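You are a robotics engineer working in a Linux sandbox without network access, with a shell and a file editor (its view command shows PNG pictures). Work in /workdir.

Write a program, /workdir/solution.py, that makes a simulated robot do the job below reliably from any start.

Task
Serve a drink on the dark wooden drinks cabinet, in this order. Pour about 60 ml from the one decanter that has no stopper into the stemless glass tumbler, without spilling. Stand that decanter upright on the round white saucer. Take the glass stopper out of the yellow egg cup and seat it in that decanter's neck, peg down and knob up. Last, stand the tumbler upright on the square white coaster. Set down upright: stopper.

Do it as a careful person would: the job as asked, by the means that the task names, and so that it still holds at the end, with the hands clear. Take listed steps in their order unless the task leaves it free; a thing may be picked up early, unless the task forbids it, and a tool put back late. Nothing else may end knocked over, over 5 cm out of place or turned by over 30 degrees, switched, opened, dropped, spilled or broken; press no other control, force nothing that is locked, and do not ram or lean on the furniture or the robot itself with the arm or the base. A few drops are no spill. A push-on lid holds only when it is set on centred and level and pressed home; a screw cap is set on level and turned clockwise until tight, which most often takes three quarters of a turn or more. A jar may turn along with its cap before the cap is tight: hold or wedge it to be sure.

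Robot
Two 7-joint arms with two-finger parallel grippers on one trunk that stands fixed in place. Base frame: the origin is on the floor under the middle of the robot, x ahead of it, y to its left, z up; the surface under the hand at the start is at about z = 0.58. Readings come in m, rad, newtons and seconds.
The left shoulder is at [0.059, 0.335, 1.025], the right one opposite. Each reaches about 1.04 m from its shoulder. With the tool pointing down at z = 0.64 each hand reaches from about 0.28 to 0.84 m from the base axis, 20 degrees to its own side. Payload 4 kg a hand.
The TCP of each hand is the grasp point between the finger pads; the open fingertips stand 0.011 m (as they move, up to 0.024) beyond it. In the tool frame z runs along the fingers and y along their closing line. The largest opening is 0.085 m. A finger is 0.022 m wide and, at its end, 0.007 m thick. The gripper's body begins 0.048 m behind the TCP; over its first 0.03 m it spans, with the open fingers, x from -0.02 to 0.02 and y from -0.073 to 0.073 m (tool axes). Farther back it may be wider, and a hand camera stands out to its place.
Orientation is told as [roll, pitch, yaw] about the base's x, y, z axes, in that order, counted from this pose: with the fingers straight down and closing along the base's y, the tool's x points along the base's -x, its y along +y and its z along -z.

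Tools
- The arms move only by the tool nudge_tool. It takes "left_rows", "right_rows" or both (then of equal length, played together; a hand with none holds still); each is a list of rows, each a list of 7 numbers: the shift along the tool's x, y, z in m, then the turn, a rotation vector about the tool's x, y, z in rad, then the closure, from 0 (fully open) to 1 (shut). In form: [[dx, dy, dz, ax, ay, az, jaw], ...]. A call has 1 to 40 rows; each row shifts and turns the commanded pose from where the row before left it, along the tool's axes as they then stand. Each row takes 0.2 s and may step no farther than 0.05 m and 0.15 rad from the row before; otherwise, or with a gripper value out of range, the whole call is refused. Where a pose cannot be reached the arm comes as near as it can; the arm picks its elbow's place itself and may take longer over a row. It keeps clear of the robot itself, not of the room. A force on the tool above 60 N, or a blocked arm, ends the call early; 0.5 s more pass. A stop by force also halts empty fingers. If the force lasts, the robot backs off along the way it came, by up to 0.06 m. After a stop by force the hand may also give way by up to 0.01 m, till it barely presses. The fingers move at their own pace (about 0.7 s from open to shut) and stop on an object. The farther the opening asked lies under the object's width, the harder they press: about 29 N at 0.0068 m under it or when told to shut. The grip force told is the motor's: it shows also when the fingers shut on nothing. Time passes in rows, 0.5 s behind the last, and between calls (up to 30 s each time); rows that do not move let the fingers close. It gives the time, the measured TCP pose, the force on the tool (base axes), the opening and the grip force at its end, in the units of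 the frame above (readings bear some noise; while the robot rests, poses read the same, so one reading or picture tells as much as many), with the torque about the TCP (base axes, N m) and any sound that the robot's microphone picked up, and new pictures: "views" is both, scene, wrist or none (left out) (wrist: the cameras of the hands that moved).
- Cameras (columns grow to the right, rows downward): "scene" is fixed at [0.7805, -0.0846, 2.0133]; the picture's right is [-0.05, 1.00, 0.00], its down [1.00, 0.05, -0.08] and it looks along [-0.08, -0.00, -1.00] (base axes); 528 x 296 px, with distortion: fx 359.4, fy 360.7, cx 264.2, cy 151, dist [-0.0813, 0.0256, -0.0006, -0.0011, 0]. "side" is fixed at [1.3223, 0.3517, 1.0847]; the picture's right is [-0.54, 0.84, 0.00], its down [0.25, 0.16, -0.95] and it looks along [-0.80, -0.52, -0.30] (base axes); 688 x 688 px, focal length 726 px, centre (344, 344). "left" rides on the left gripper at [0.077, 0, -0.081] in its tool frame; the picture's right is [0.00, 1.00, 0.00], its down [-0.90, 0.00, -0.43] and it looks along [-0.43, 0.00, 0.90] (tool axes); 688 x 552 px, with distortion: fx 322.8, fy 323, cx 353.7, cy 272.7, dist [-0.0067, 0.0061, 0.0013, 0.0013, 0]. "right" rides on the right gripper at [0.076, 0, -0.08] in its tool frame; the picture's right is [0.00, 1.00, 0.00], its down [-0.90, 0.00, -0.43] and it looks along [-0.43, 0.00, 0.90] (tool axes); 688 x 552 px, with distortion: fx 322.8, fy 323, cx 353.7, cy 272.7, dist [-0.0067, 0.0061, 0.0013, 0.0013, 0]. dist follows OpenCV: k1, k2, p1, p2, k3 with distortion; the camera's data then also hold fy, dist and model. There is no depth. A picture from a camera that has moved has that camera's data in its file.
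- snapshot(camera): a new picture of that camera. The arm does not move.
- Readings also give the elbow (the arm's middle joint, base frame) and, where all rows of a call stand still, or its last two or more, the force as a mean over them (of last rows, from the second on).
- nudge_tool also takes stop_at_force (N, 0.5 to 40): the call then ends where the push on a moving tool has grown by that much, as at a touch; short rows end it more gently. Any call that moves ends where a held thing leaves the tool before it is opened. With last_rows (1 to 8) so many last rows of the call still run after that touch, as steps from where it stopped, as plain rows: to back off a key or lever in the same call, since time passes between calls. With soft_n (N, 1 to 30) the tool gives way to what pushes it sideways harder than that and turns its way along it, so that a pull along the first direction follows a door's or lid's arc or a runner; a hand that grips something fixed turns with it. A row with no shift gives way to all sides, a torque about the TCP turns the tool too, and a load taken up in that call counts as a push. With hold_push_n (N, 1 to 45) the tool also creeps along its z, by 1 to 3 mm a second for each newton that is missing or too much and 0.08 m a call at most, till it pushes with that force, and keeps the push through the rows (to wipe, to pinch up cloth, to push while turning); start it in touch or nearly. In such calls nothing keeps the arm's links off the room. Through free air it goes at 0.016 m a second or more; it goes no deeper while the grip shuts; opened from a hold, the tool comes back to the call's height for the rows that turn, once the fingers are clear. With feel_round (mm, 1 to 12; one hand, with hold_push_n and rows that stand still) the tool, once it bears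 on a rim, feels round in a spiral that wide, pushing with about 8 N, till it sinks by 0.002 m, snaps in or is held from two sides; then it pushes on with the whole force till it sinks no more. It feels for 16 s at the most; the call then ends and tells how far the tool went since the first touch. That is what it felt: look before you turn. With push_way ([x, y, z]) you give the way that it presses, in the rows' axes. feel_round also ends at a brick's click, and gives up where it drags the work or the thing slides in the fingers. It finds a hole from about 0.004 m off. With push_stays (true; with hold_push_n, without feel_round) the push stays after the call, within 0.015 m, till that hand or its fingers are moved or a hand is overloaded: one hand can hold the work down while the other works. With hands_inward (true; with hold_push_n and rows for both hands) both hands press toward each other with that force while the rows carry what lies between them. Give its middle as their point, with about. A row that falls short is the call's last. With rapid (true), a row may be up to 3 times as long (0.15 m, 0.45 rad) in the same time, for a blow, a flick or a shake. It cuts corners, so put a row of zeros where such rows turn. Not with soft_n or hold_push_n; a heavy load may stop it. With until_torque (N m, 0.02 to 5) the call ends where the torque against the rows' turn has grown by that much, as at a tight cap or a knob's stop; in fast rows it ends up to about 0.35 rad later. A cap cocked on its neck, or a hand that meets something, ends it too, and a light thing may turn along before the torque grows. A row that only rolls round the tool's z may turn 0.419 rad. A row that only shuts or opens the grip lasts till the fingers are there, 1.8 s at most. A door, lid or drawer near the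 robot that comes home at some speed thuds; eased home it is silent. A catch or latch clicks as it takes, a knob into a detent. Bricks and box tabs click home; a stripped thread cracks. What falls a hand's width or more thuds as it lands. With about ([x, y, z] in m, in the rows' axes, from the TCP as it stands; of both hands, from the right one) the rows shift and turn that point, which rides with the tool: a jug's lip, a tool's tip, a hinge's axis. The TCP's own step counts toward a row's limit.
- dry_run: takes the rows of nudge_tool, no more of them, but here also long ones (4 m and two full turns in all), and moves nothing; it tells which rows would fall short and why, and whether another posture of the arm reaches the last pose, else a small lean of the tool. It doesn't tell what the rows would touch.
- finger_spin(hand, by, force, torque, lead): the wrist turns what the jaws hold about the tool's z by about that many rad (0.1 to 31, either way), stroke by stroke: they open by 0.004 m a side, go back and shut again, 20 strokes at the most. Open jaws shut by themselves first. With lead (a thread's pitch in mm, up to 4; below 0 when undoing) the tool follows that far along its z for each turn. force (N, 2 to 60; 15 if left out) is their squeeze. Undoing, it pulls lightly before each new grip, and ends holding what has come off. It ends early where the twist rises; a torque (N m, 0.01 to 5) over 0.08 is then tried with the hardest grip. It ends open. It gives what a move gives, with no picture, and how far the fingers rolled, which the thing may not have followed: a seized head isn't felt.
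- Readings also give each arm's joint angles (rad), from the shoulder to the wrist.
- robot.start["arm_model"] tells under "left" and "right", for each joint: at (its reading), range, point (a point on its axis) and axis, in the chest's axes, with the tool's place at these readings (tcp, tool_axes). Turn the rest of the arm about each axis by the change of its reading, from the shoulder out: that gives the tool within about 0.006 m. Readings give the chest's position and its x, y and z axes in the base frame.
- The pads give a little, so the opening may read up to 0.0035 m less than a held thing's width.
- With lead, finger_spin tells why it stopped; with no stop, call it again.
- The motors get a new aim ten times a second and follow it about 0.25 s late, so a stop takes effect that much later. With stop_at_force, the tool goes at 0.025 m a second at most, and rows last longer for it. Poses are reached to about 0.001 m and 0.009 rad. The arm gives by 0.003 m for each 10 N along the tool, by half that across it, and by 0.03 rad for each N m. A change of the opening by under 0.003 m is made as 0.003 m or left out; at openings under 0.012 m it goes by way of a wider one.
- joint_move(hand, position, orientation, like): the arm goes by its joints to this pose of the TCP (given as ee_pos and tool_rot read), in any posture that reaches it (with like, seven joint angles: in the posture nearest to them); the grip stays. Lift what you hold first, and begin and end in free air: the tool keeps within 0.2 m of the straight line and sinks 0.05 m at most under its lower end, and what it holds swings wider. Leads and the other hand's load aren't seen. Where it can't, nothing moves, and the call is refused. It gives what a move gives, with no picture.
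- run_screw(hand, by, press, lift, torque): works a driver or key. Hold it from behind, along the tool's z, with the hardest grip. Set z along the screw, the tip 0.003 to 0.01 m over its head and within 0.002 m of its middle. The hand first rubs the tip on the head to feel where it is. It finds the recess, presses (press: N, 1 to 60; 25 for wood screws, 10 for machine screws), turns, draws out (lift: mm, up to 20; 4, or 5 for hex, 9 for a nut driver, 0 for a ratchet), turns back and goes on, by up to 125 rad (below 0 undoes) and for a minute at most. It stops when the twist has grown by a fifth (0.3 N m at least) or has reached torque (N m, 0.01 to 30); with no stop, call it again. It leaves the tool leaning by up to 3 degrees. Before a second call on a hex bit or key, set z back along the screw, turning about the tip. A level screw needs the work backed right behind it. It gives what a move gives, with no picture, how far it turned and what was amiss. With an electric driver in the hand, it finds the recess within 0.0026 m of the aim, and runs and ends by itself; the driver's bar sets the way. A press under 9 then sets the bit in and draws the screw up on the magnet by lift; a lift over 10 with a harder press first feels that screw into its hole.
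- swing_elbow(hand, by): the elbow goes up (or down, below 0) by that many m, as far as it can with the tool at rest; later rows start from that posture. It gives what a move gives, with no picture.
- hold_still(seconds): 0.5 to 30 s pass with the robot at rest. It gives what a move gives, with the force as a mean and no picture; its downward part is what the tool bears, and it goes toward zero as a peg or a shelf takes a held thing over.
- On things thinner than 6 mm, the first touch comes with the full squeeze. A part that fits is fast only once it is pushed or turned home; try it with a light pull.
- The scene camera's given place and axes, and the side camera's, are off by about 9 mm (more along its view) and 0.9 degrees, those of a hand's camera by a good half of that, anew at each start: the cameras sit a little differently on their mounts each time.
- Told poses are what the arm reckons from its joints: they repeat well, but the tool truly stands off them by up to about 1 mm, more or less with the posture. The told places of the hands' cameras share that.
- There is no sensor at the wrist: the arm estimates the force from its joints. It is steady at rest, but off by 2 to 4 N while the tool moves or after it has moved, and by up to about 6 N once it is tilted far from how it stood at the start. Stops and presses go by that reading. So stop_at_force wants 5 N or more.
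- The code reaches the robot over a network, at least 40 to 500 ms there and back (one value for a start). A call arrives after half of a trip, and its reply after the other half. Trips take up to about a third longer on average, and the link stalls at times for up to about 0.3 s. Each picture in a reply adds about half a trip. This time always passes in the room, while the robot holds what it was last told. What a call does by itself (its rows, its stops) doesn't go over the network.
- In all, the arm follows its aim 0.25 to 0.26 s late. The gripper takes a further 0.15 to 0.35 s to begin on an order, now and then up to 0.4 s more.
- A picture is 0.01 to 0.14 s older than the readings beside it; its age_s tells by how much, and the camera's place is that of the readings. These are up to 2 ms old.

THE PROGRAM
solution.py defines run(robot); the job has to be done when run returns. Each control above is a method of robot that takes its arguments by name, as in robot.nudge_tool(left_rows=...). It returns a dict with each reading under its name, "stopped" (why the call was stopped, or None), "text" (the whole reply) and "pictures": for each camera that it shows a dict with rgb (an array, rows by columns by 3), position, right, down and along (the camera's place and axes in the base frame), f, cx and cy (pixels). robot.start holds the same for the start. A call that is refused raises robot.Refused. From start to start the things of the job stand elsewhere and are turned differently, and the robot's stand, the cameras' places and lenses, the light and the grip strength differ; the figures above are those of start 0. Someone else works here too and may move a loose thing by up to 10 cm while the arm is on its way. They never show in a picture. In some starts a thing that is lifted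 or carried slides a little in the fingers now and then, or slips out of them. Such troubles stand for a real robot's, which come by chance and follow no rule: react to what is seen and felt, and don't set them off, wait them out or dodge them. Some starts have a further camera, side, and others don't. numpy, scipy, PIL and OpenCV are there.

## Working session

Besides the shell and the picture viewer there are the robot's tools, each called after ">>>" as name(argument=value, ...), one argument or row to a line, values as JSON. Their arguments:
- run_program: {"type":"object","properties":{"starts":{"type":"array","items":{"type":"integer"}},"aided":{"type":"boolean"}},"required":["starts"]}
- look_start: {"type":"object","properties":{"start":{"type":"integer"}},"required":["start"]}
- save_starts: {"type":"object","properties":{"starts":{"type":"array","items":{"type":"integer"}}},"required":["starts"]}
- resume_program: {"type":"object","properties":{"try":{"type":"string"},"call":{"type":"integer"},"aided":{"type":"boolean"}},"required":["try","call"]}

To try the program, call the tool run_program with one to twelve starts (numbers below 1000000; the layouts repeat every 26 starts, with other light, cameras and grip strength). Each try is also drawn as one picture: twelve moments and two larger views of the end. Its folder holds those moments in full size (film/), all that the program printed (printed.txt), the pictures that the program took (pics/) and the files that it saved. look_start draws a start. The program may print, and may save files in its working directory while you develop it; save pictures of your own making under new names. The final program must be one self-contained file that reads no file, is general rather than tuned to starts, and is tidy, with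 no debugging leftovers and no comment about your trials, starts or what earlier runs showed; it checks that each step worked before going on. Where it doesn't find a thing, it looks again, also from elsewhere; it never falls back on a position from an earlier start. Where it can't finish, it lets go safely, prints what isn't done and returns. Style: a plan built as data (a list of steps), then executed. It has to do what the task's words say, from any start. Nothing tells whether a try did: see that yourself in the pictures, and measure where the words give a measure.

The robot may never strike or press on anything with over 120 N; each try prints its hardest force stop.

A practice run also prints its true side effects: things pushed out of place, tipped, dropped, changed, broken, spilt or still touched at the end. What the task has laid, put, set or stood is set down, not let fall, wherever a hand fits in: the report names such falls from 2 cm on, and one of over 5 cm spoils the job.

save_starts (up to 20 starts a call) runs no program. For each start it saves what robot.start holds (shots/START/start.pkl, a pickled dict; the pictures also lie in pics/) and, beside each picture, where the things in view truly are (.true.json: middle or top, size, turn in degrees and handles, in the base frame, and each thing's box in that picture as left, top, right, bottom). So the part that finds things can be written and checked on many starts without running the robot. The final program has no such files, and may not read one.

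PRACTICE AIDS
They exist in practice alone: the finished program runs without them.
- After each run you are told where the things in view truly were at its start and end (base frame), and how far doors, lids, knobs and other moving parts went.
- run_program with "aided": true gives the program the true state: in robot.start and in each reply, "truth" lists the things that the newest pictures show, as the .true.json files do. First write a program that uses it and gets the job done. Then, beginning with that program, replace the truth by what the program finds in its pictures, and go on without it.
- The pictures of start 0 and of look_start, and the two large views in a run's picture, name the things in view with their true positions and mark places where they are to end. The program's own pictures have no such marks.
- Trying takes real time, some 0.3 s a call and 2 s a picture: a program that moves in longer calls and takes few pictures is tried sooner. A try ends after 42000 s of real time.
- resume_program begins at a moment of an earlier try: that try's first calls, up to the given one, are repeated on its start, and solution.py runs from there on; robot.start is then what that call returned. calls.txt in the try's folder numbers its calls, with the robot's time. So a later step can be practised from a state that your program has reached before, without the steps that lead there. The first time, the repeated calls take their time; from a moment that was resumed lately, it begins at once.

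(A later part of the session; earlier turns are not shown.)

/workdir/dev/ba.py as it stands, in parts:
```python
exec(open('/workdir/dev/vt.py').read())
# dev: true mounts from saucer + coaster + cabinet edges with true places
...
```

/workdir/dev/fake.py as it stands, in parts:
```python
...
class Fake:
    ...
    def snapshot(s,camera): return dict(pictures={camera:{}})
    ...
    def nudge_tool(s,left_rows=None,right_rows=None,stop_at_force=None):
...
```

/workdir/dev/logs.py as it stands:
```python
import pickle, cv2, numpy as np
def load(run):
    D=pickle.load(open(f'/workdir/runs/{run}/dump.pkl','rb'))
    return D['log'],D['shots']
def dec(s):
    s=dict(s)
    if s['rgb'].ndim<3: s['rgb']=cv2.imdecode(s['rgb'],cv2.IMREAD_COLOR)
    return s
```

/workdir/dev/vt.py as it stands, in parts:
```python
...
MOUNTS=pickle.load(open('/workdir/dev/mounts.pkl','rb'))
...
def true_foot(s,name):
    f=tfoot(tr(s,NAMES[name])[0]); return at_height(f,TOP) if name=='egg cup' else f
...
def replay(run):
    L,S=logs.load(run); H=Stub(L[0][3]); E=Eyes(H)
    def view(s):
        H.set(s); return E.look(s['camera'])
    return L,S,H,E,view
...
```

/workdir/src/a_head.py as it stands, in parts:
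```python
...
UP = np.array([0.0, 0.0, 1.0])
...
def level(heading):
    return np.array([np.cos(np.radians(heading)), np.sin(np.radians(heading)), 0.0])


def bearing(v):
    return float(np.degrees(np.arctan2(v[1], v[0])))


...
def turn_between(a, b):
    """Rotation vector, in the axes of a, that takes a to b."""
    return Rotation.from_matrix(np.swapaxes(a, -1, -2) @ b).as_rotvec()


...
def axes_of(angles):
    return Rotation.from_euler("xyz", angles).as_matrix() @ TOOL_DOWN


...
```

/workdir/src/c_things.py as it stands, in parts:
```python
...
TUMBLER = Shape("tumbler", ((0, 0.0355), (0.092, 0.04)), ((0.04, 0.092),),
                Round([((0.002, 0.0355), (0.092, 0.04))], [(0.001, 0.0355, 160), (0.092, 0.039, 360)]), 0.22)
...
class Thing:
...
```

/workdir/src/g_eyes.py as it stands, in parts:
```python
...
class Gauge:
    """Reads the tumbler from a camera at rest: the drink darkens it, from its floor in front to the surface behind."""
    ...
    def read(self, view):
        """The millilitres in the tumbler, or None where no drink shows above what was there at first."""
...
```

View /tmp/a.png

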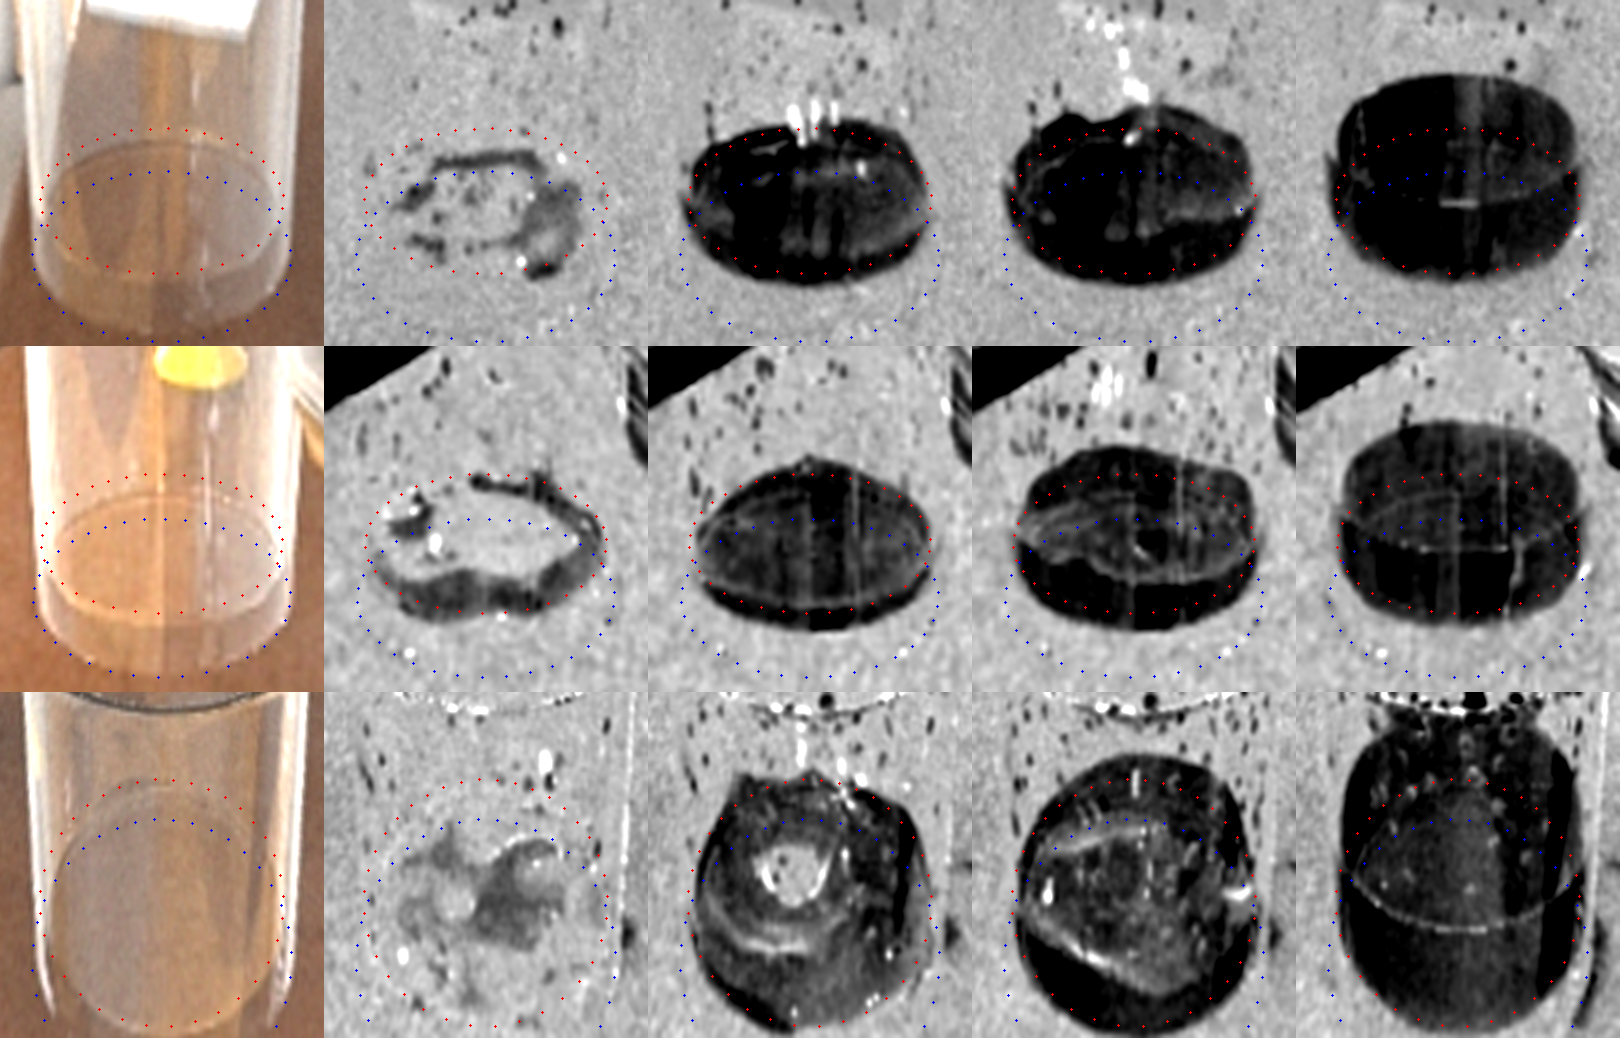

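```bash
cd /workdir && sed -i 's/BOWL = ((0.0148, 0.0334), (0.092, 0.0372))  /BOWL = ((0.012, 0.0333), (0.092, 0.0372))   /' src/c_things.py && sed -i 's/darker.clip(-0.1, 0.2)/darker.clip(-0.1, 0.45)/; s/floor + np.arange(0.009, -0.009, -0.0005)/floor + np.arange(0.009, -0.011, -0.0005)/; s/np.arange(0.006, 0.056, 0.0005)/np.arange(0.005, 0.056, 0.0005)/' src/g_eyes.py && cat > /tmp/g.py <<'E'
exec(open('/workdir/dev/vt.py').read())
for run in ('008_start0','008_start2','008_start3','008_start7'):
    L,S,H,E,view=replay(run); E.mounts.update(MOUNTS[run] if run in MOUNTS else {})
    M=[s for s in S if s['tag'].startswith('meter')]; cam=M[0]['camera']; M=[s for s in M if s['camera']==cam]
    V=[view(s) for s in M]
    for off in (0,0.003,-0.003):
        tb=Thing(TUMBLER,true_foot(M[0],'tumbler')); tb.foot=tb.foot+off*level(bearing(tb.foot-V[0].eye)+30)
        G=Gauge(tb,V[0]); out=[]
        for s,v in zip(M[1:],V[1:]):
            r=G.read(v); out.append('-' if r is None else '%.0f'%(r))
        print(run,off,' '.join(out[7:]),np.round(np.array(G.floors)*1000,1))
E
python3 /tmp/g.py; cat runs/008_start0/calls.txt | sed -n 138,156p | cut -c1-150; cat dev/e4.py | head -40; cat dev/base.py | head -30
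```

```text
008_start0 0 - - - - - - 10 39 60 81 - 85 83 83 [13.7 11.8 11.8 11.7 13.  13.1 13. ]
008_start0 0.003 - - - - - - 15 45 58 79 - 84 85 85 [10.3  9.4  9.4  9.3  9.   8.9  9. ]
008_start0 -0.003 - - - - - - 8 32 55 77 109 81 81 79 [16.1 15.3 15.3 15.2 15.1 16.6 16.4 16.5]
008_start2 0 - - - 27 47 93 90 102 110 106 106 [10.4 10.8 10.8 11.  10.9 11.  11.8 12. ]
008_start2 0.003 - - - 24 45 98 97 105 112 108 108 [9.2 7.9 7.9 8.1 8.2 8.1 8.9 9.5]
008_start2 -0.003 - - - 25 46 89 87 99 107 103 103 [12.8 13.8 13.4 14.4 13.7 14.  15.4 15. ]
008_start3 0 - - 0 22 38 57 68 75 73 72 [11.6 11.5 11.5 11.6 11.5 12.7 12.8]
008_start3 0.003 - - 0 11 41 59 73 78 75 75 [16.4  9.7  9.7  9.7  9.8  9.7 10.8 10.9]
008_start3 -0.003 - - 0 20 34 56 65 72 69 69 [13.6 13.6 13.5 13.5 13.5 14.5 14.5]
008_start7 0 - 1 18 43 59 72 71 71 69 [13.9 10.2 10.3 10.4 10.4 11.3 11.4 11.4]
008_start7 0.003 - 4 23 43 59 73 73 73 71 [12.   8.5  8.8  8.8  8.7  9.7  9.8  9.7]
008_start7 -0.003 - 0 14 42 57 69 69 69 66 [16.2 11.9 12.  12.1 12.  13.1 13.1 13.2]
138 226.7 s nudge_tool
139 228.6 s nudge_tool
140 228.7 s snapshot
141 232.5 s joint_move
142 235.1 s joint_move
143 240.1 s joint_move
144 243.8 s joint_move
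145 247.5 s joint_move
146 247.8 s snapshot
147 248.8 s nudge_tool
148 250.2 s nudge_tool
149 252.9 s nudge_tool
150 257.9 s nudge_tool
151 258.0 s snapshot
152 258.1 s snapshot
153 259.6 s nudge_tool
154 260.6 s nudge_tool
155 260.6 s snapshot
156 262.7 s nudge_tool
def run(robot):
    d = Dev(robot)
    try:
        K = Kin(robot.start["arm_model"]["right"], np.array(robot.start["chest position"]))
        KL = Kin(robot.start["arm_model"]["left"], np.array(robot.start["chest position"]))
        dec = np.array(d.truth("sherry decanter")[0]["centre"]); tum = np.array(d.truth("tumbler")[0]["centre"])
        h = "left"
        p, R = d.pose(h); p = p + [-0.05, 0.15, 0.08]
        d.go(h, [(p, R @ turn([0,0,-1.5])), (p, facing(-30, 90))], tag="roll")
        h = "right"
        neck = dec*[1,1,0] + [0,0,0.751]
        Rg = facing(14, 5)
        p, R = d.pose(h); p = p + [0,0,0.05]
        d.go(h, [(p, R @ turn([0,0,1.5])), (p, facing(0, 90))], tag="roll")
        d.go(h, [(neck - Rg[:,2]*0.15 + [0,0,0.05], Rg)], tag="pre")
        r = d.note(robot.joint_move(hand=h, position=list(neck - Rg[:,2]*0.1), orientation=list(rpy_of(Rg)), like=[0.931,2.152,1.739,1.342,-0.432,-0.609,-1.718]))
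        d.go(h, [(neck, Rg)], step=0.02, tag="in")
        d.grip(h, 1.0)
        d.go(h, [(neck + [0,0,0.005], Rg), (neck + [0,0,0.01] - Rg[:,2]*[0.05,0.05,0], Rg), (neck + [0,0,0.06] - Rg[:,2]*[0.1,0.1,0], Rg)], step=0.005, tag="lift", views="wrist")
        print([t for t in d.last["truth"] if t["name"]=="sherry decanter"])
        d.go(h, [(neck + [0,0,0.16] - Rg[:,2]*[0.15,0.15,0], Rg)], step=0.02, tag="up")
        r = d.note(robot.swing_elbow(hand=h, by=0.15)); print(r["text"][380:])
        lipc = Rg.T @ np.array([0,0,0.03])
        head = 28
        side = np.array([np.cos(np.radians(head+90)), np.sin(np.radians(head+90)), 0])  # mouth points this way
        ax = np.cross([0,0,1], side)
        Ru = facing(head, 5)
        lip = lipc + Ru.T @ side * 0.0215
        def pose(th, hgt):
            R = turn(ax*np.radians(th)) @ Ru
            L = tum*[1,1,0] + [0,0,0.672+hgt] - side*0.012 - facing(head,0)[:,2]*0.008
            return L - R @ lip, R
        d.go(h, [pose(0, 0.26)], step=0.02, tag="over")
        d.go(h, [pose(20, 0.22), pose(40, 0.14), pose(55, 0.09), pose(65,0.07), pose(80,0.05)], step=0.015, ang=0.06, tag="tilt", views="wrist")
        P, R = view_pose(tum - [0,0,0.02], -55, 35, 0.28)
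        q = np.array([0.267, 1.62, 0.059, 2.039, 0.461, -1.902, 0.168]); q = KL.swivel(KL.ik(q, P, R, it=100), 0.0); print(q, KL.fk(q)[2][3])
        r = d.note(robot.joint_move(hand="left", position=list(P), orientation=list(rpy_of(R)), like=list(q))); print(r["text"][:300])
        d.snap("side"); d.snap("left", "before")
        for th in range(86, 106, 2):
            d.go(h, [pose(th, 0.042)], step=0.005, ang=0.02, tag=f"t{th}")
import pickle, time
import cv2
import numpy as np
from scipy.spatial.transform import Rotation as Rot

R0 = np.diag([-1.0, 1.0, -1.0])
def rot_of(rpy): return Rot.from_euler("xyz", rpy).as_matrix() @ R0
def rpy_of(R):
    import warnings
    with warnings.catch_warnings():
        warnings.simplefilter("ignore")
        return Rot.from_matrix(R @ R0).as_euler("xyz")
def turn(v): return Rot.from_rotvec(v).as_matrix()
def rotvec(R): return Rot.from_matrix(R).as_rotvec()
def unit(v): v = np.asarray(v, float); return v / np.linalg.norm(v)
def facing(heading, dip, roll=0.0):
    """tool z toward heading, dipped; camera on top for roll 0"""
    h, d = np.radians(heading), np.radians(dip)
    z = np.array([np.cos(h)*np.cos(d), np.sin(h)*np.cos(d), -np.sin(d)])
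    x = np.array([np.cos(h)*np.sin(d), np.sin(h)*np.sin(d), np.cos(d)])
    return np.column_stack([x, np.cross(z, x), z]) @ turn([0, 0, np.radians(roll)])
CAM_P = np.array([0.0765, 0, -0.081]); CAM_A = unit([-0.43, 0, 0.903])
def view_pose(target, heading, dip, dist, roll=0):
    """tool pose whose camera looks at target along heading/dip"""
    Rc = facing(heading, dip, roll)
    R = Rc @ turn([0, np.arctan2(0.43, 0.903), 0])
    c = np.asarray(target) - Rc[:, 2] * dist
    return c - R @ CAM_P, R

class Dev:
```

```bash
cd /workdir && cp solution.py /tmp/old_solution.py && cat src/a_head.py > solution.py && cat >> solution.py <<'E'
def run(robot):
    h='right'; S=dict(robot.start)
    def pose(): return np.array(S[h+'_ee_pos']),axes_of(S[h+'_tool_rot'])
    def call(rows,**k):
        r=robot.nudge_tool(right_rows=rows,**k); S.update(r); return r
    def go(p,R,n=6,**k):
        a,A=pose(); d=(p-a)@A/n; w=turn_between(A,R)/n
        return call([[*d,*w,1.0]]*n,**k)
    def tr():
        r=robot.snapshot(camera='left'); T={t['name']:t for t in r.get('truth',[])}
        return [(np.round(T[n]['centre'],3).tolist(),T[n].get('tilt')) for n in ('sherry decanter','sherry decanter stopper') if n in T]
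    call([[0]*6+[1.0]])
    p0,R0=pose(); print(p0,tr())
    for off in ((0,0),(0.002,0),(0,0.003),(-0.006,0.0),(-0.002,-0.006),(0.004,0.003)):
        p=p0+[*off,0]; go(p,R0); go(p,R0,1)
        r=go(p-0.042*UP,R0,12,stop_at_force=5); a=pose()[0]
        print('off',off,'touch',bool(r['stopped']),np.round((a-p0)*1000,1),S[h+'_ft_force'])
        t=S['t']; r=call([[0]*6+[1.0]]*5,hold_push_n=8,feel_round=6,push_way=list(map(float,-UP@pose()[1])))
        a,A=pose(); print('   feel',np.round((a-p0)*1000,1),np.round(np.degrees(turn_between(R0,A)),1),S[h+'_ft_force'],round(S['t']-t,1),r['stopped'],'|',r['text'].split('right_elbow')[-1][28:330].replace('\n',' '),tr())
        go(a+(p0[2]-a[2])*UP,R0,10)
E
```

```text
(no output)
```

>>> resume_program(
  try="008_start0",
  call=152,
  aided=true,
)

```text
start 0: the program ran to its end; ended at 365 s after 38 calls; force stops 0; side effects: stopper is still touched; picture: runs/009_start0/film.png
truly, at the start (base frame, m): sherry decanter middle [0.967, -0.073, 0.681], turned -141.0 degrees; tumbler middle [0.658, -0.01, 0.626], turned -29.0 degrees; saucer top [0.772, -0.256, 0.585], turned 59.0 degrees; sherry decanter stopper middle [0.75, 0.029, 0.651], turned -45.0 degrees; marble coaster middle [0.572, -0.194, 0.584], turned 104.0 degrees; brandy decanter stopper middle [0.573, -0.417, 0.801], turned -45.0 degrees; port decanter stopper middle [0.46, -0.53, 0.771], turned -45.0 degrees; brandy decanter middle [0.573, -0.417, 0.686], turned -45.0 degrees; sherry glass middle [0.474, -0.276, 0.635], turned -45.0 degrees; port decanter middle [0.46, -0.53, 0.671], turned -45.0 degrees; sherry glass middle [0.375, -0.474, 0.635], turned -45.0 degrees; blue-rimmed saucer middle [0.772, -0.256, 0.589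], turned 59.0 degrees
truly, at the end (base frame, m): sherry decanter middle [0.77, -0.259, 0.688], turned 172.0 degrees; tumbler middle [0.658, -0.01, 0.626], turned -29.0 degrees; saucer top [0.771, -0.257, 0.585], turned 60.0 degrees; sherry decanter stopper middle [0.773, -0.258, 0.832], turned -56.0 degrees; marble coaster middle [0.572, -0.194, 0.584], turned 104.0 degrees; brandy decanter stopper middle [0.573, -0.417, 0.801], turned -45.0 degrees; sherry glass middle [0.474, -0.276, 0.635], turned -45.0 degrees; blue-rimmed saucer middle [0.771, -0.257, 0.589], turned 60.0 degrees; brandy decanter middle [0.573, -0.417, 0.686], turned -45.0 degrees; port decanter stopper middle [0.46, -0.53, 0.771], turned -45.0 degrees; egg cup middle [0.75, 0.028, 0.611], turned -45.0 degrees; sherry glass middle [0.375, -0.474, 0.635], turned -45.0 degrees; port decanter middle [0.46, -0.53, 0.671], turned -45.0 degrees
truly, parts that move: left glass slider slides from 0 (shut) to 360 (open) mm: 0 at the start, 0 to 0 on the way, 0 at the end
[-0.0059, 0.0018, -0.0046] chest position: [-0.0003, -0.0001, 1.0248] chest axes: [[1.0, 0.0, 0.0002], [0.0, 1.0, 0.0], [-0.0002, 0.0, 1.0]] [([0.771, -0.257, 0.688], 0), ([0.77, -0.256, 0.798], 0)]
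off (0, 0.003) touch True [  0.4   3.4 -22.2] [0.1, 0.9, 0.2]
   feel [  5.2  -0.5 -33.1] [ 0.5  0.9 -0. ] [1.2, 5.6, 8.0] 17.8 None | ight joints allow a turn about the tool's z of: [3.84, -3.316] the right tool went since the first touch: [0.0038, -0.0039, -0.0006] chest position: [-0.0003, 0.0, 1.0248] chest axes: [[1.0, 0.0, 0.0002], [0.0, 1.0, -0.0001], [-0.0002, 0.0001, 1.0]] [([0.773, -0.257, 0.688], 2), ([0.778, -0.259, 0.798], 2)]
off (-0.006, 0.0) touch True [-5.6  0.5 -7.3] [-0.5, 0.7, 1.0]
   feel [ -4.6   5.8 -23.9] [-0.5 -0.   0.2] [0.3, 1.0, 0.6] 9.2 stopped in row 5 (right hand): it sank and bears again, or is held from two sides; the commanded pose is now the measured one | right joints allow a turn about the tool's z of: [3.84, -3.491] the right tool went since the first touch: [0.0007, 0.0053, -0.0165] chest position: [-0.0001, -0.0001, 1.0248] chest axes: [[1.0, 0.0, 0.0], [0.0, 1.0, 0.0], [0.0, 0.0, 1.0]] stopped in row 5 (right hand): it sank and bears again, or is  [([0.768, -0.256, 0.688], 3), ([0.767, -0.253, 0.808], 8)]
off (-0.002, -0.006) touch True [-2.5 -5.5 -7.3] [-0.2, 0.7, 0.5]
   feel [ -3.9  -5.7 -23.7] [-0.1  0.5  0.3] [1.2, 2.0, 1.4] 5.3 stopped in row 5 (right hand): it sank and bears again, or is held from two sides; the commanded pose is now the measured one | right joints allow a turn about the tool's z of: [3.84, -3.491] the right tool went since the first touch: [-0.0024, 0.0, -0.0163] chest position: [-0.0001, -0.0001, 1.0248] chest axes: [[1.0, 0.0, 0.0], [0.0, 1.0, 0.0], [0.0, 0.0, 1.0]] stopped in row 5 (right hand): it sank and bears again, or is he [([0.768, -0.26, 0.688], 4), ([0.767, -0.265, 0.808], 7)]
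off (0.004, 0.003) touch True [ 4.5  3.6 -6. ] [0.4, 0.9, 0.9]
   feel [  0.8   0.3 -20.8] [-0.1  0.1 -0.3] [-0.5, -0.6, 0.4] 6.0 stopped in row 5 (right hand): it sank and bears again, or is held from two sides; the commanded pose is now the measured one | right joints allow a turn about the tool's z of: [3.84, -3.316] the right tool went since the first touch: [-0.004, -0.0033, -0.0145] chest position: [-0.0001, -0.0001, 1.0248] chest axes: [[1.0, 0.0, 0.0], [0.0, 1.0, 0.0], [0.0, 0.0, 1.0]] stopped in row 5 (right hand): it sank and bears again, or is [([0.77, -0.259, 0.688], 2), ([0.773, -0.259, 0.811], 4)]
```

```bash
cd /workdir && sed -e 's/| .*went since the first touch/ went/; s/chest position.*\]\] / /; s/stopped in row 5 (right hand)://g' runs/009_start0/printed.txt | cut -c1-330; ls runs/009_start0/pics
```

```text
[ 0.7713 -0.2571  0.8525] [([0.773, -0.257, 0.688], 2), ([0.773, -0.258, 0.83], 1)]
off (0, 0) touch True [  1.5   0.9 -20.3] [1.1, 1.4, 0.4]
   feel [  1.2   4.  -27.8] [-0.2 -0.   0.1] [1.8, 1.3, -0.2] 7.4  it sank and bears again, or is held from two sides; the commanded pose is now the measured one  went: [-0.0003, 0.0033, -0.0076]   it sank and bears again, or is [([0.767, -0.258, 0.688], 4), ([0.77, -0.256, 0.804], 18)]
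off (0.002, 0) touch True [  2.8   0.9 -28.1] [1.8, 1.6, 1.7]
   feel [ -3.    2.6 -32.8] [-0.5  0.5 -0.4] [0.5, -1.8, 7.7] 17.2 None  went: [-0.0059, 0.0018, -0.0046]  [([0.771, -0.257, 0.688], 0), ([0.77, -0.256, 0.798], 0)]
off (0, 0.003) touch True [  0.4   3.4 -22.2] [0.1, 0.9, 0.2]
   feel [  5.2  -0.5 -33.1] [ 0.5  0.9 -0. ] [1.2, 5.6, 8.0] 17.8 None  went: [0.0038, -0.0039, -0.0006]  [([0.773, -0.257, 0.688], 2), ([0.778, -0.259, 0.798], 2)]
off (-0.006, 0.0) touch True [-5.6  0.5 -7.3] [-0.5, 0.7, 1.0]
   feel [ -4.6   5.8 -23.9] [-0.5 -0.   0.2] [0.3, 1.0, 0.6] 9.2  it sank and bears again, or is held from two sides; the commanded pose is now the measured one  went: [0.0007, 0.0053, -0.0165]   it sank and bears again, or is  [([0.768, -0.256, 0.688], 3), ([0.767, -0.253, 0.808], 8)]
off (-0.002, -0.006) touch True [-2.5 -5.5 -7.3] [-0.2, 0.7, 0.5]
   feel [ -3.9  -5.7 -23.7] [-0.1  0.5  0.3] [1.2, 2.0, 1.4] 5.3  it sank and bears again, or is held from two sides; the commanded pose is now the measured one  went: [-0.0024, 0.0, -0.0163]   it sank and bears again, or is he [([0.768, -0.26, 0.688], 4), ([0.767, -0.265, 0.808], 7)]
off (0.004, 0.003) touch True [ 4.5  3.6 -6. ] [0.4, 0.9, 0.9]
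   feel [  0.8   0.3 -20.8] [-0.1  0.1 -0.3] [-0.5, -0.6, 0.4] 6.0  it sank and bears again, or is held from two sides; the commanded pose is now the measured one  went: [-0.004, -0.0033, -0.0145]   it sank and bears again, or is [([0.77, -0.259, 0.688], 2), ([0.773, -0.259, 0.811], 4)]
183_right.json
183_right.png
185_left.json
185_left.png
191_left.json
191_left.png
199_left.json
199_left.png
206_left.json
206_left.png
212_left.json
212_left.png
219_left.json
219_left.png
226_left.json
226_left.png
```

```bash
cd /workdir && cat > /tmp/c.py <<'E'
import cv2,glob,json,numpy as np,sys
run=sys.argv[1]; P=np.array(eval(sys.argv[2])); ims=[]
for f in sorted(glob.glob(f'/workdir/runs/{run}/pics/*_{sys.argv[3]}.png'))[:int(sys.argv[5]) if len(sys.argv)>5 else 8]:
    c=json.load(open(f[:-4]+'.json')); im=cv2.imread(f); d=P-c['position']; z=d@c['along']
    u=c['cx']+c['f']*(d@c['right'])/z; v=c['cy']+c['f']*(d@c['down'])/z; k=380/(float(sys.argv[4])*c['f']/z)
    a=np.arctan2(-c['right'][2],-c['down'][2]); R=k*np.array([[np.cos(a),-np.sin(a)],[np.sin(a),np.cos(a)]])
    o=cv2.warpAffine(im,np.column_stack([R,190-R@[u,v]]),(380,380),flags=cv2.INTER_CUBIC); cv2.putText(o,f[-13:-4],(3,15),0,0.5,(0,0,255)); ims.append(o)
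while len(ims)%4: ims.append(ims[0]*0)
cv2.imwrite('/tmp/a.png',np.vstack([np.hstack(ims[i:i+4]) for i in range(0,len(ims),4)]))
E
python3 /tmp/c.py 009_start0 "(0.771,-0.257,0.79)" left 0.12
```

```text
(no output)
```

View /tmp/a.png

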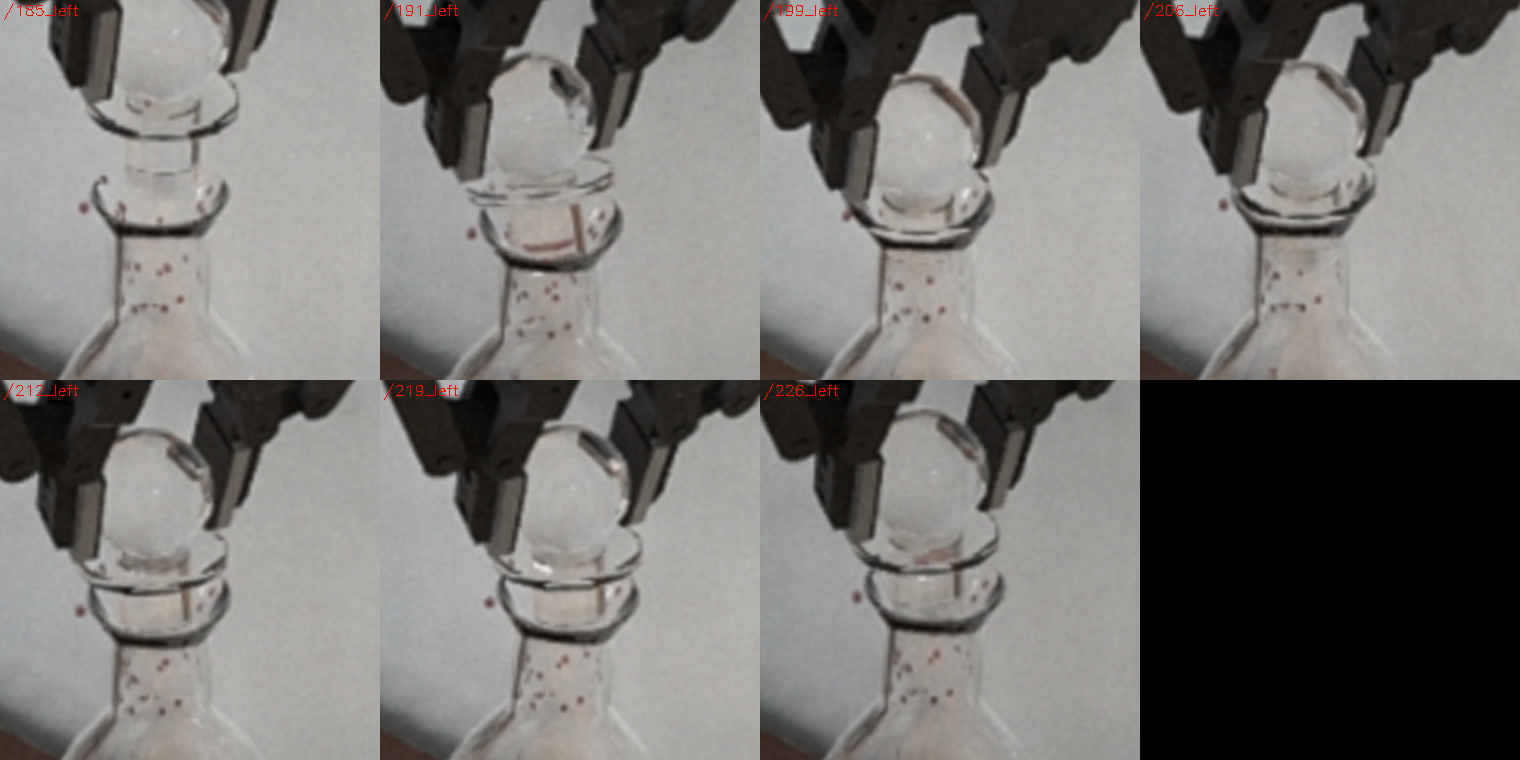

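```bash
cd /workdir && cat src/a_head.py > solution.py && cat >> solution.py <<'E'
def run(robot):
    h='right'; S=dict(robot.start)
    def pose(): return np.array(S[h+'_ee_pos']),axes_of(S[h+'_tool_rot'])
    def call(rows,**k):
        r=robot.nudge_tool(right_rows=rows,**k); S.update(r); return r
    def go(p,R,n=6,**k):
        a,A=pose(); d=(p-a)@A/n; w=turn_between(A,R)/n
        return call([[*d,*w,1.0]]*n,**k)
    def tr():
        r=robot.snapshot(camera='left'); T={t['name']:t for t in r.get('truth',[])}
        return [(np.round((np.array(T[n]['centre'])-[0.77,-0.257,0.7])*1000).astype(int).tolist(),T[n].get('tilt')) for n in ('sherry decanter','sherry decanter stopper') if n in T]
    call([[0]*6+[1.0]])
    p0,R0=pose(); print(p0,np.round(R0[:,1],2),tr())
    for off in ((0,0),(1.5,0),(-1.5,0),(0,1.5),(0,-1.5),(-1.5,1.5),(-1.5,-1.5),(-3,0),(3,0),(0,3),(0,-3),(0,0)):
        p=p0+[off[0]/1000,off[1]/1000,-0.012]; go(p,R0,4); go(p,R0,1); b=pose()[0]; f0=np.array(S[h+'_ft_force'])
        r=go(p-0.022*UP,R0,22,stop_at_force=3); a=pose()[0]
        print(off,np.round((b-p0)*1000,1),int(bool(r['stopped'])),np.round((a-p0)*1000,1),np.round(S[h+'_ft_force']-f0,1),tr())
        go(a+(p[2]-a[2])*UP,R0,6)
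E
```

```text
(no output)
```

>>> resume_program(
  try="008_start0",
  call=152,
  aided=true,
)

```text
start 0: the program ran to its end; ended at 351 s after 62 calls; force stops 0; side effects: stopper is still touched; picture: runs/010_start0/film.png
truly, at the start (base frame, m): sherry decanter middle [0.967, -0.073, 0.681], turned -141.0 degrees; tumbler middle [0.658, -0.01, 0.626], turned -29.0 degrees; saucer top [0.772, -0.256, 0.585], turned 59.0 degrees; sherry decanter stopper middle [0.75, 0.029, 0.651], turned -45.0 degrees; marble coaster middle [0.572, -0.194, 0.584], turned 104.0 degrees; brandy decanter stopper middle [0.573, -0.417, 0.801], turned -45.0 degrees; port decanter stopper middle [0.46, -0.53, 0.771], turned -45.0 degrees; brandy decanter middle [0.573, -0.417, 0.686], turned -45.0 degrees; sherry glass middle [0.474, -0.276, 0.635], turned -45.0 degrees; port decanter middle [0.46, -0.53, 0.671], turned -45.0 degrees; sherry glass middle [0.375, -0.474, 0.635], turned -45.0 degrees; blue-rimmed saucer middle [0.772, -0.256, 0.589], turned 59.0 degrees
truly, at the end (base frame, m): sherry decanter middle [0.774, -0.258, 0.688], turned 174.0 degrees; tumbler middle [0.658, -0.01, 0.626], turned -29.0 degrees; sherry decanter stopper middle [0.775, -0.257, 0.819], turned -56.0 degrees; marble coaster middle [0.572, -0.194, 0.584], turned 104.0 degrees; brandy decanter stopper middle [0.573, -0.417, 0.801], turned -45.0 degrees; blue-rimmed saucer middle [0.771, -0.257, 0.589], turned 60.0 degrees; sherry glass middle [0.474, -0.276, 0.635], turned -45.0 degrees; brandy decanter middle [0.573, -0.417, 0.686], turned -45.0 degrees; port decanter stopper middle [0.46, -0.53, 0.771], turned -45.0 degrees; egg cup middle [0.75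, 0.028, 0.611], turned -45.0 degrees; sherry glass middle [0.375, -0.474, 0.635], turned -45.0 degrees; port decanter middle [0.46, -0.53, 0.671], turned -45.0 degrees; sherry glass middle [0.877, 0.128, 0.635], turned -45.0 degrees
[ 0.7715 -0.257   0.8525] [ 0.28 -0.96 -0.  ] [([3, 0, -12], 2), ([3, -1, 130], 1)]
(0, 0) [ -0.9   0.  -12.5] 1 [  0.1   0.  -19.7] [-0.1 -0.2  2.1] [([3, 0, -12], 2), ([3, -1, 111], 1)]
(1.5, 0) [  1.1  -0.6 -12.9] 1 [  1.7  -0.4 -31. ] [0.5 0.2 1.9] [([3, 0, -12], 2), ([5, -2, 99], 1)]
(-1.5, 0) [ -1.5   0.  -12.2] 1 [ -0.5   0.1 -19.6] [ 1.3 -0.2  1.5] [([3, 0, -12], 2), ([3, -1, 111], 2)]
(0, 1.5) [ -0.8   2.2 -12.3] 1 [ -0.3   2.  -30.7] [ 0.4 -0.5  1.2] [([3, 0, -12], 2), ([3, 1, 100], 2)]
(0, -1.5) [ -0.3  -1.5 -12.1] 1 [  0.5  -1.4 -19.5] [-0.9  0.9  2.5] [([3, 0, -12], 2), ([4, -2, 111], 2)]
(-1.5, 1.5) [ -1.7   1.  -12.6] 1 [ -0.3   1.7 -30.7] [-0.2  0.4  2.4] [([3, 0, -12], 2), ([3, 0, 100], 2)]
(-1.5, -1.5) [ -1.5  -0.7 -11.9] 1 [ -1.3  -1.1 -19.4] [ 1.  -0.2  1.5] [([3, 0, -12], 2), ([3, -2, 111], 3)]
(-3, 0) [ -2.5  -1.1 -11.8] 1 [ -2.6  -0.5 -19.2] [ 1.6 -0.8  2.2] [([3, 0, -12], 2), ([2, -1, 111], 4)]
(3, 0) [  2.8  -0.6 -11.6] 1 [  3.1  -0.3 -19.9] [ 0.6 -1.2 -0.1] [([4, 0, -12], 3), ([7, -1, 111], 5)]
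(0, 3) [ -0.7   2.4 -12.7] 1 [  0.1   2.1 -20.4] [0.2 0.1 2.1] [([4, 0, -12], 3), ([4, 1, 110], 5)]
(0, -3) [  0.1  -3.8 -12.5] 1 [  1.1  -2.6 -29.7] [-0.1  0.2  2. ] [([4, 0, -12], 2), ([5, -4, 101], 5)]
(0, 0) [ -0.4   0.1 -11.2] 1 [  0.2   0.1 -29.9] [0.4 1.1 1.3] [([4, -1, -12], 2), ([5, -1, 101], 5)]
```

```bash
cd /workdir && cat runs/010_start0/printed.txt
```

```text
[ 0.7715 -0.257   0.8525] [ 0.28 -0.96 -0.  ] [([3, 0, -12], 2), ([3, -1, 130], 1)]
(0, 0) [ -0.9   0.  -12.5] 1 [  0.1   0.  -19.7] [-0.1 -0.2  2.1] [([3, 0, -12], 2), ([3, -1, 111], 1)]
(1.5, 0) [  1.1  -0.6 -12.9] 1 [  1.7  -0.4 -31. ] [0.5 0.2 1.9] [([3, 0, -12], 2), ([5, -2, 99], 1)]
(-1.5, 0) [ -1.5   0.  -12.2] 1 [ -0.5   0.1 -19.6] [ 1.3 -0.2  1.5] [([3, 0, -12], 2), ([3, -1, 111], 2)]
(0, 1.5) [ -0.8   2.2 -12.3] 1 [ -0.3   2.  -30.7] [ 0.4 -0.5  1.2] [([3, 0, -12], 2), ([3, 1, 100], 2)]
(0, -1.5) [ -0.3  -1.5 -12.1] 1 [  0.5  -1.4 -19.5] [-0.9  0.9  2.5] [([3, 0, -12], 2), ([4, -2, 111], 2)]
(-1.5, 1.5) [ -1.7   1.  -12.6] 1 [ -0.3   1.7 -30.7] [-0.2  0.4  2.4] [([3, 0, -12], 2), ([3, 0, 100], 2)]
(-1.5, -1.5) [ -1.5  -0.7 -11.9] 1 [ -1.3  -1.1 -19.4] [ 1.  -0.2  1.5] [([3, 0, -12], 2), ([3, -2, 111], 3)]
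(-3, 0) [ -2.5  -1.1 -11.8] 1 [ -2.6  -0.5 -19.2] [ 1.6 -0.8  2.2] [([3, 0, -12], 2), ([2, -1, 111], 4)]
(3, 0) [  2.8  -0.6 -11.6] 1 [  3.1  -0.3 -19.9] [ 0.6 -1.2 -0.1] [([4, 0, -12], 3), ([7, -1, 111], 5)]
(0, 3) [ -0.7   2.4 -12.7] 1 [  0.1   2.1 -20.4] [0.2 0.1 2.1] [([4, 0, -12], 3), ([4, 1, 110], 5)]
(0, -3) [  0.1  -3.8 -12.5] 1 [  1.1  -2.6 -29.7] [-0.1  0.2  2. ] [([4, 0, -12], 2), ([5, -4, 101], 5)]
(0, 0) [ -0.4   0.1 -11.2] 1 [  0.2   0.1 -29.9] [0.4 1.1 1.3] [([4, -1, -12], 2), ([5, -1, 101], 5)]
```

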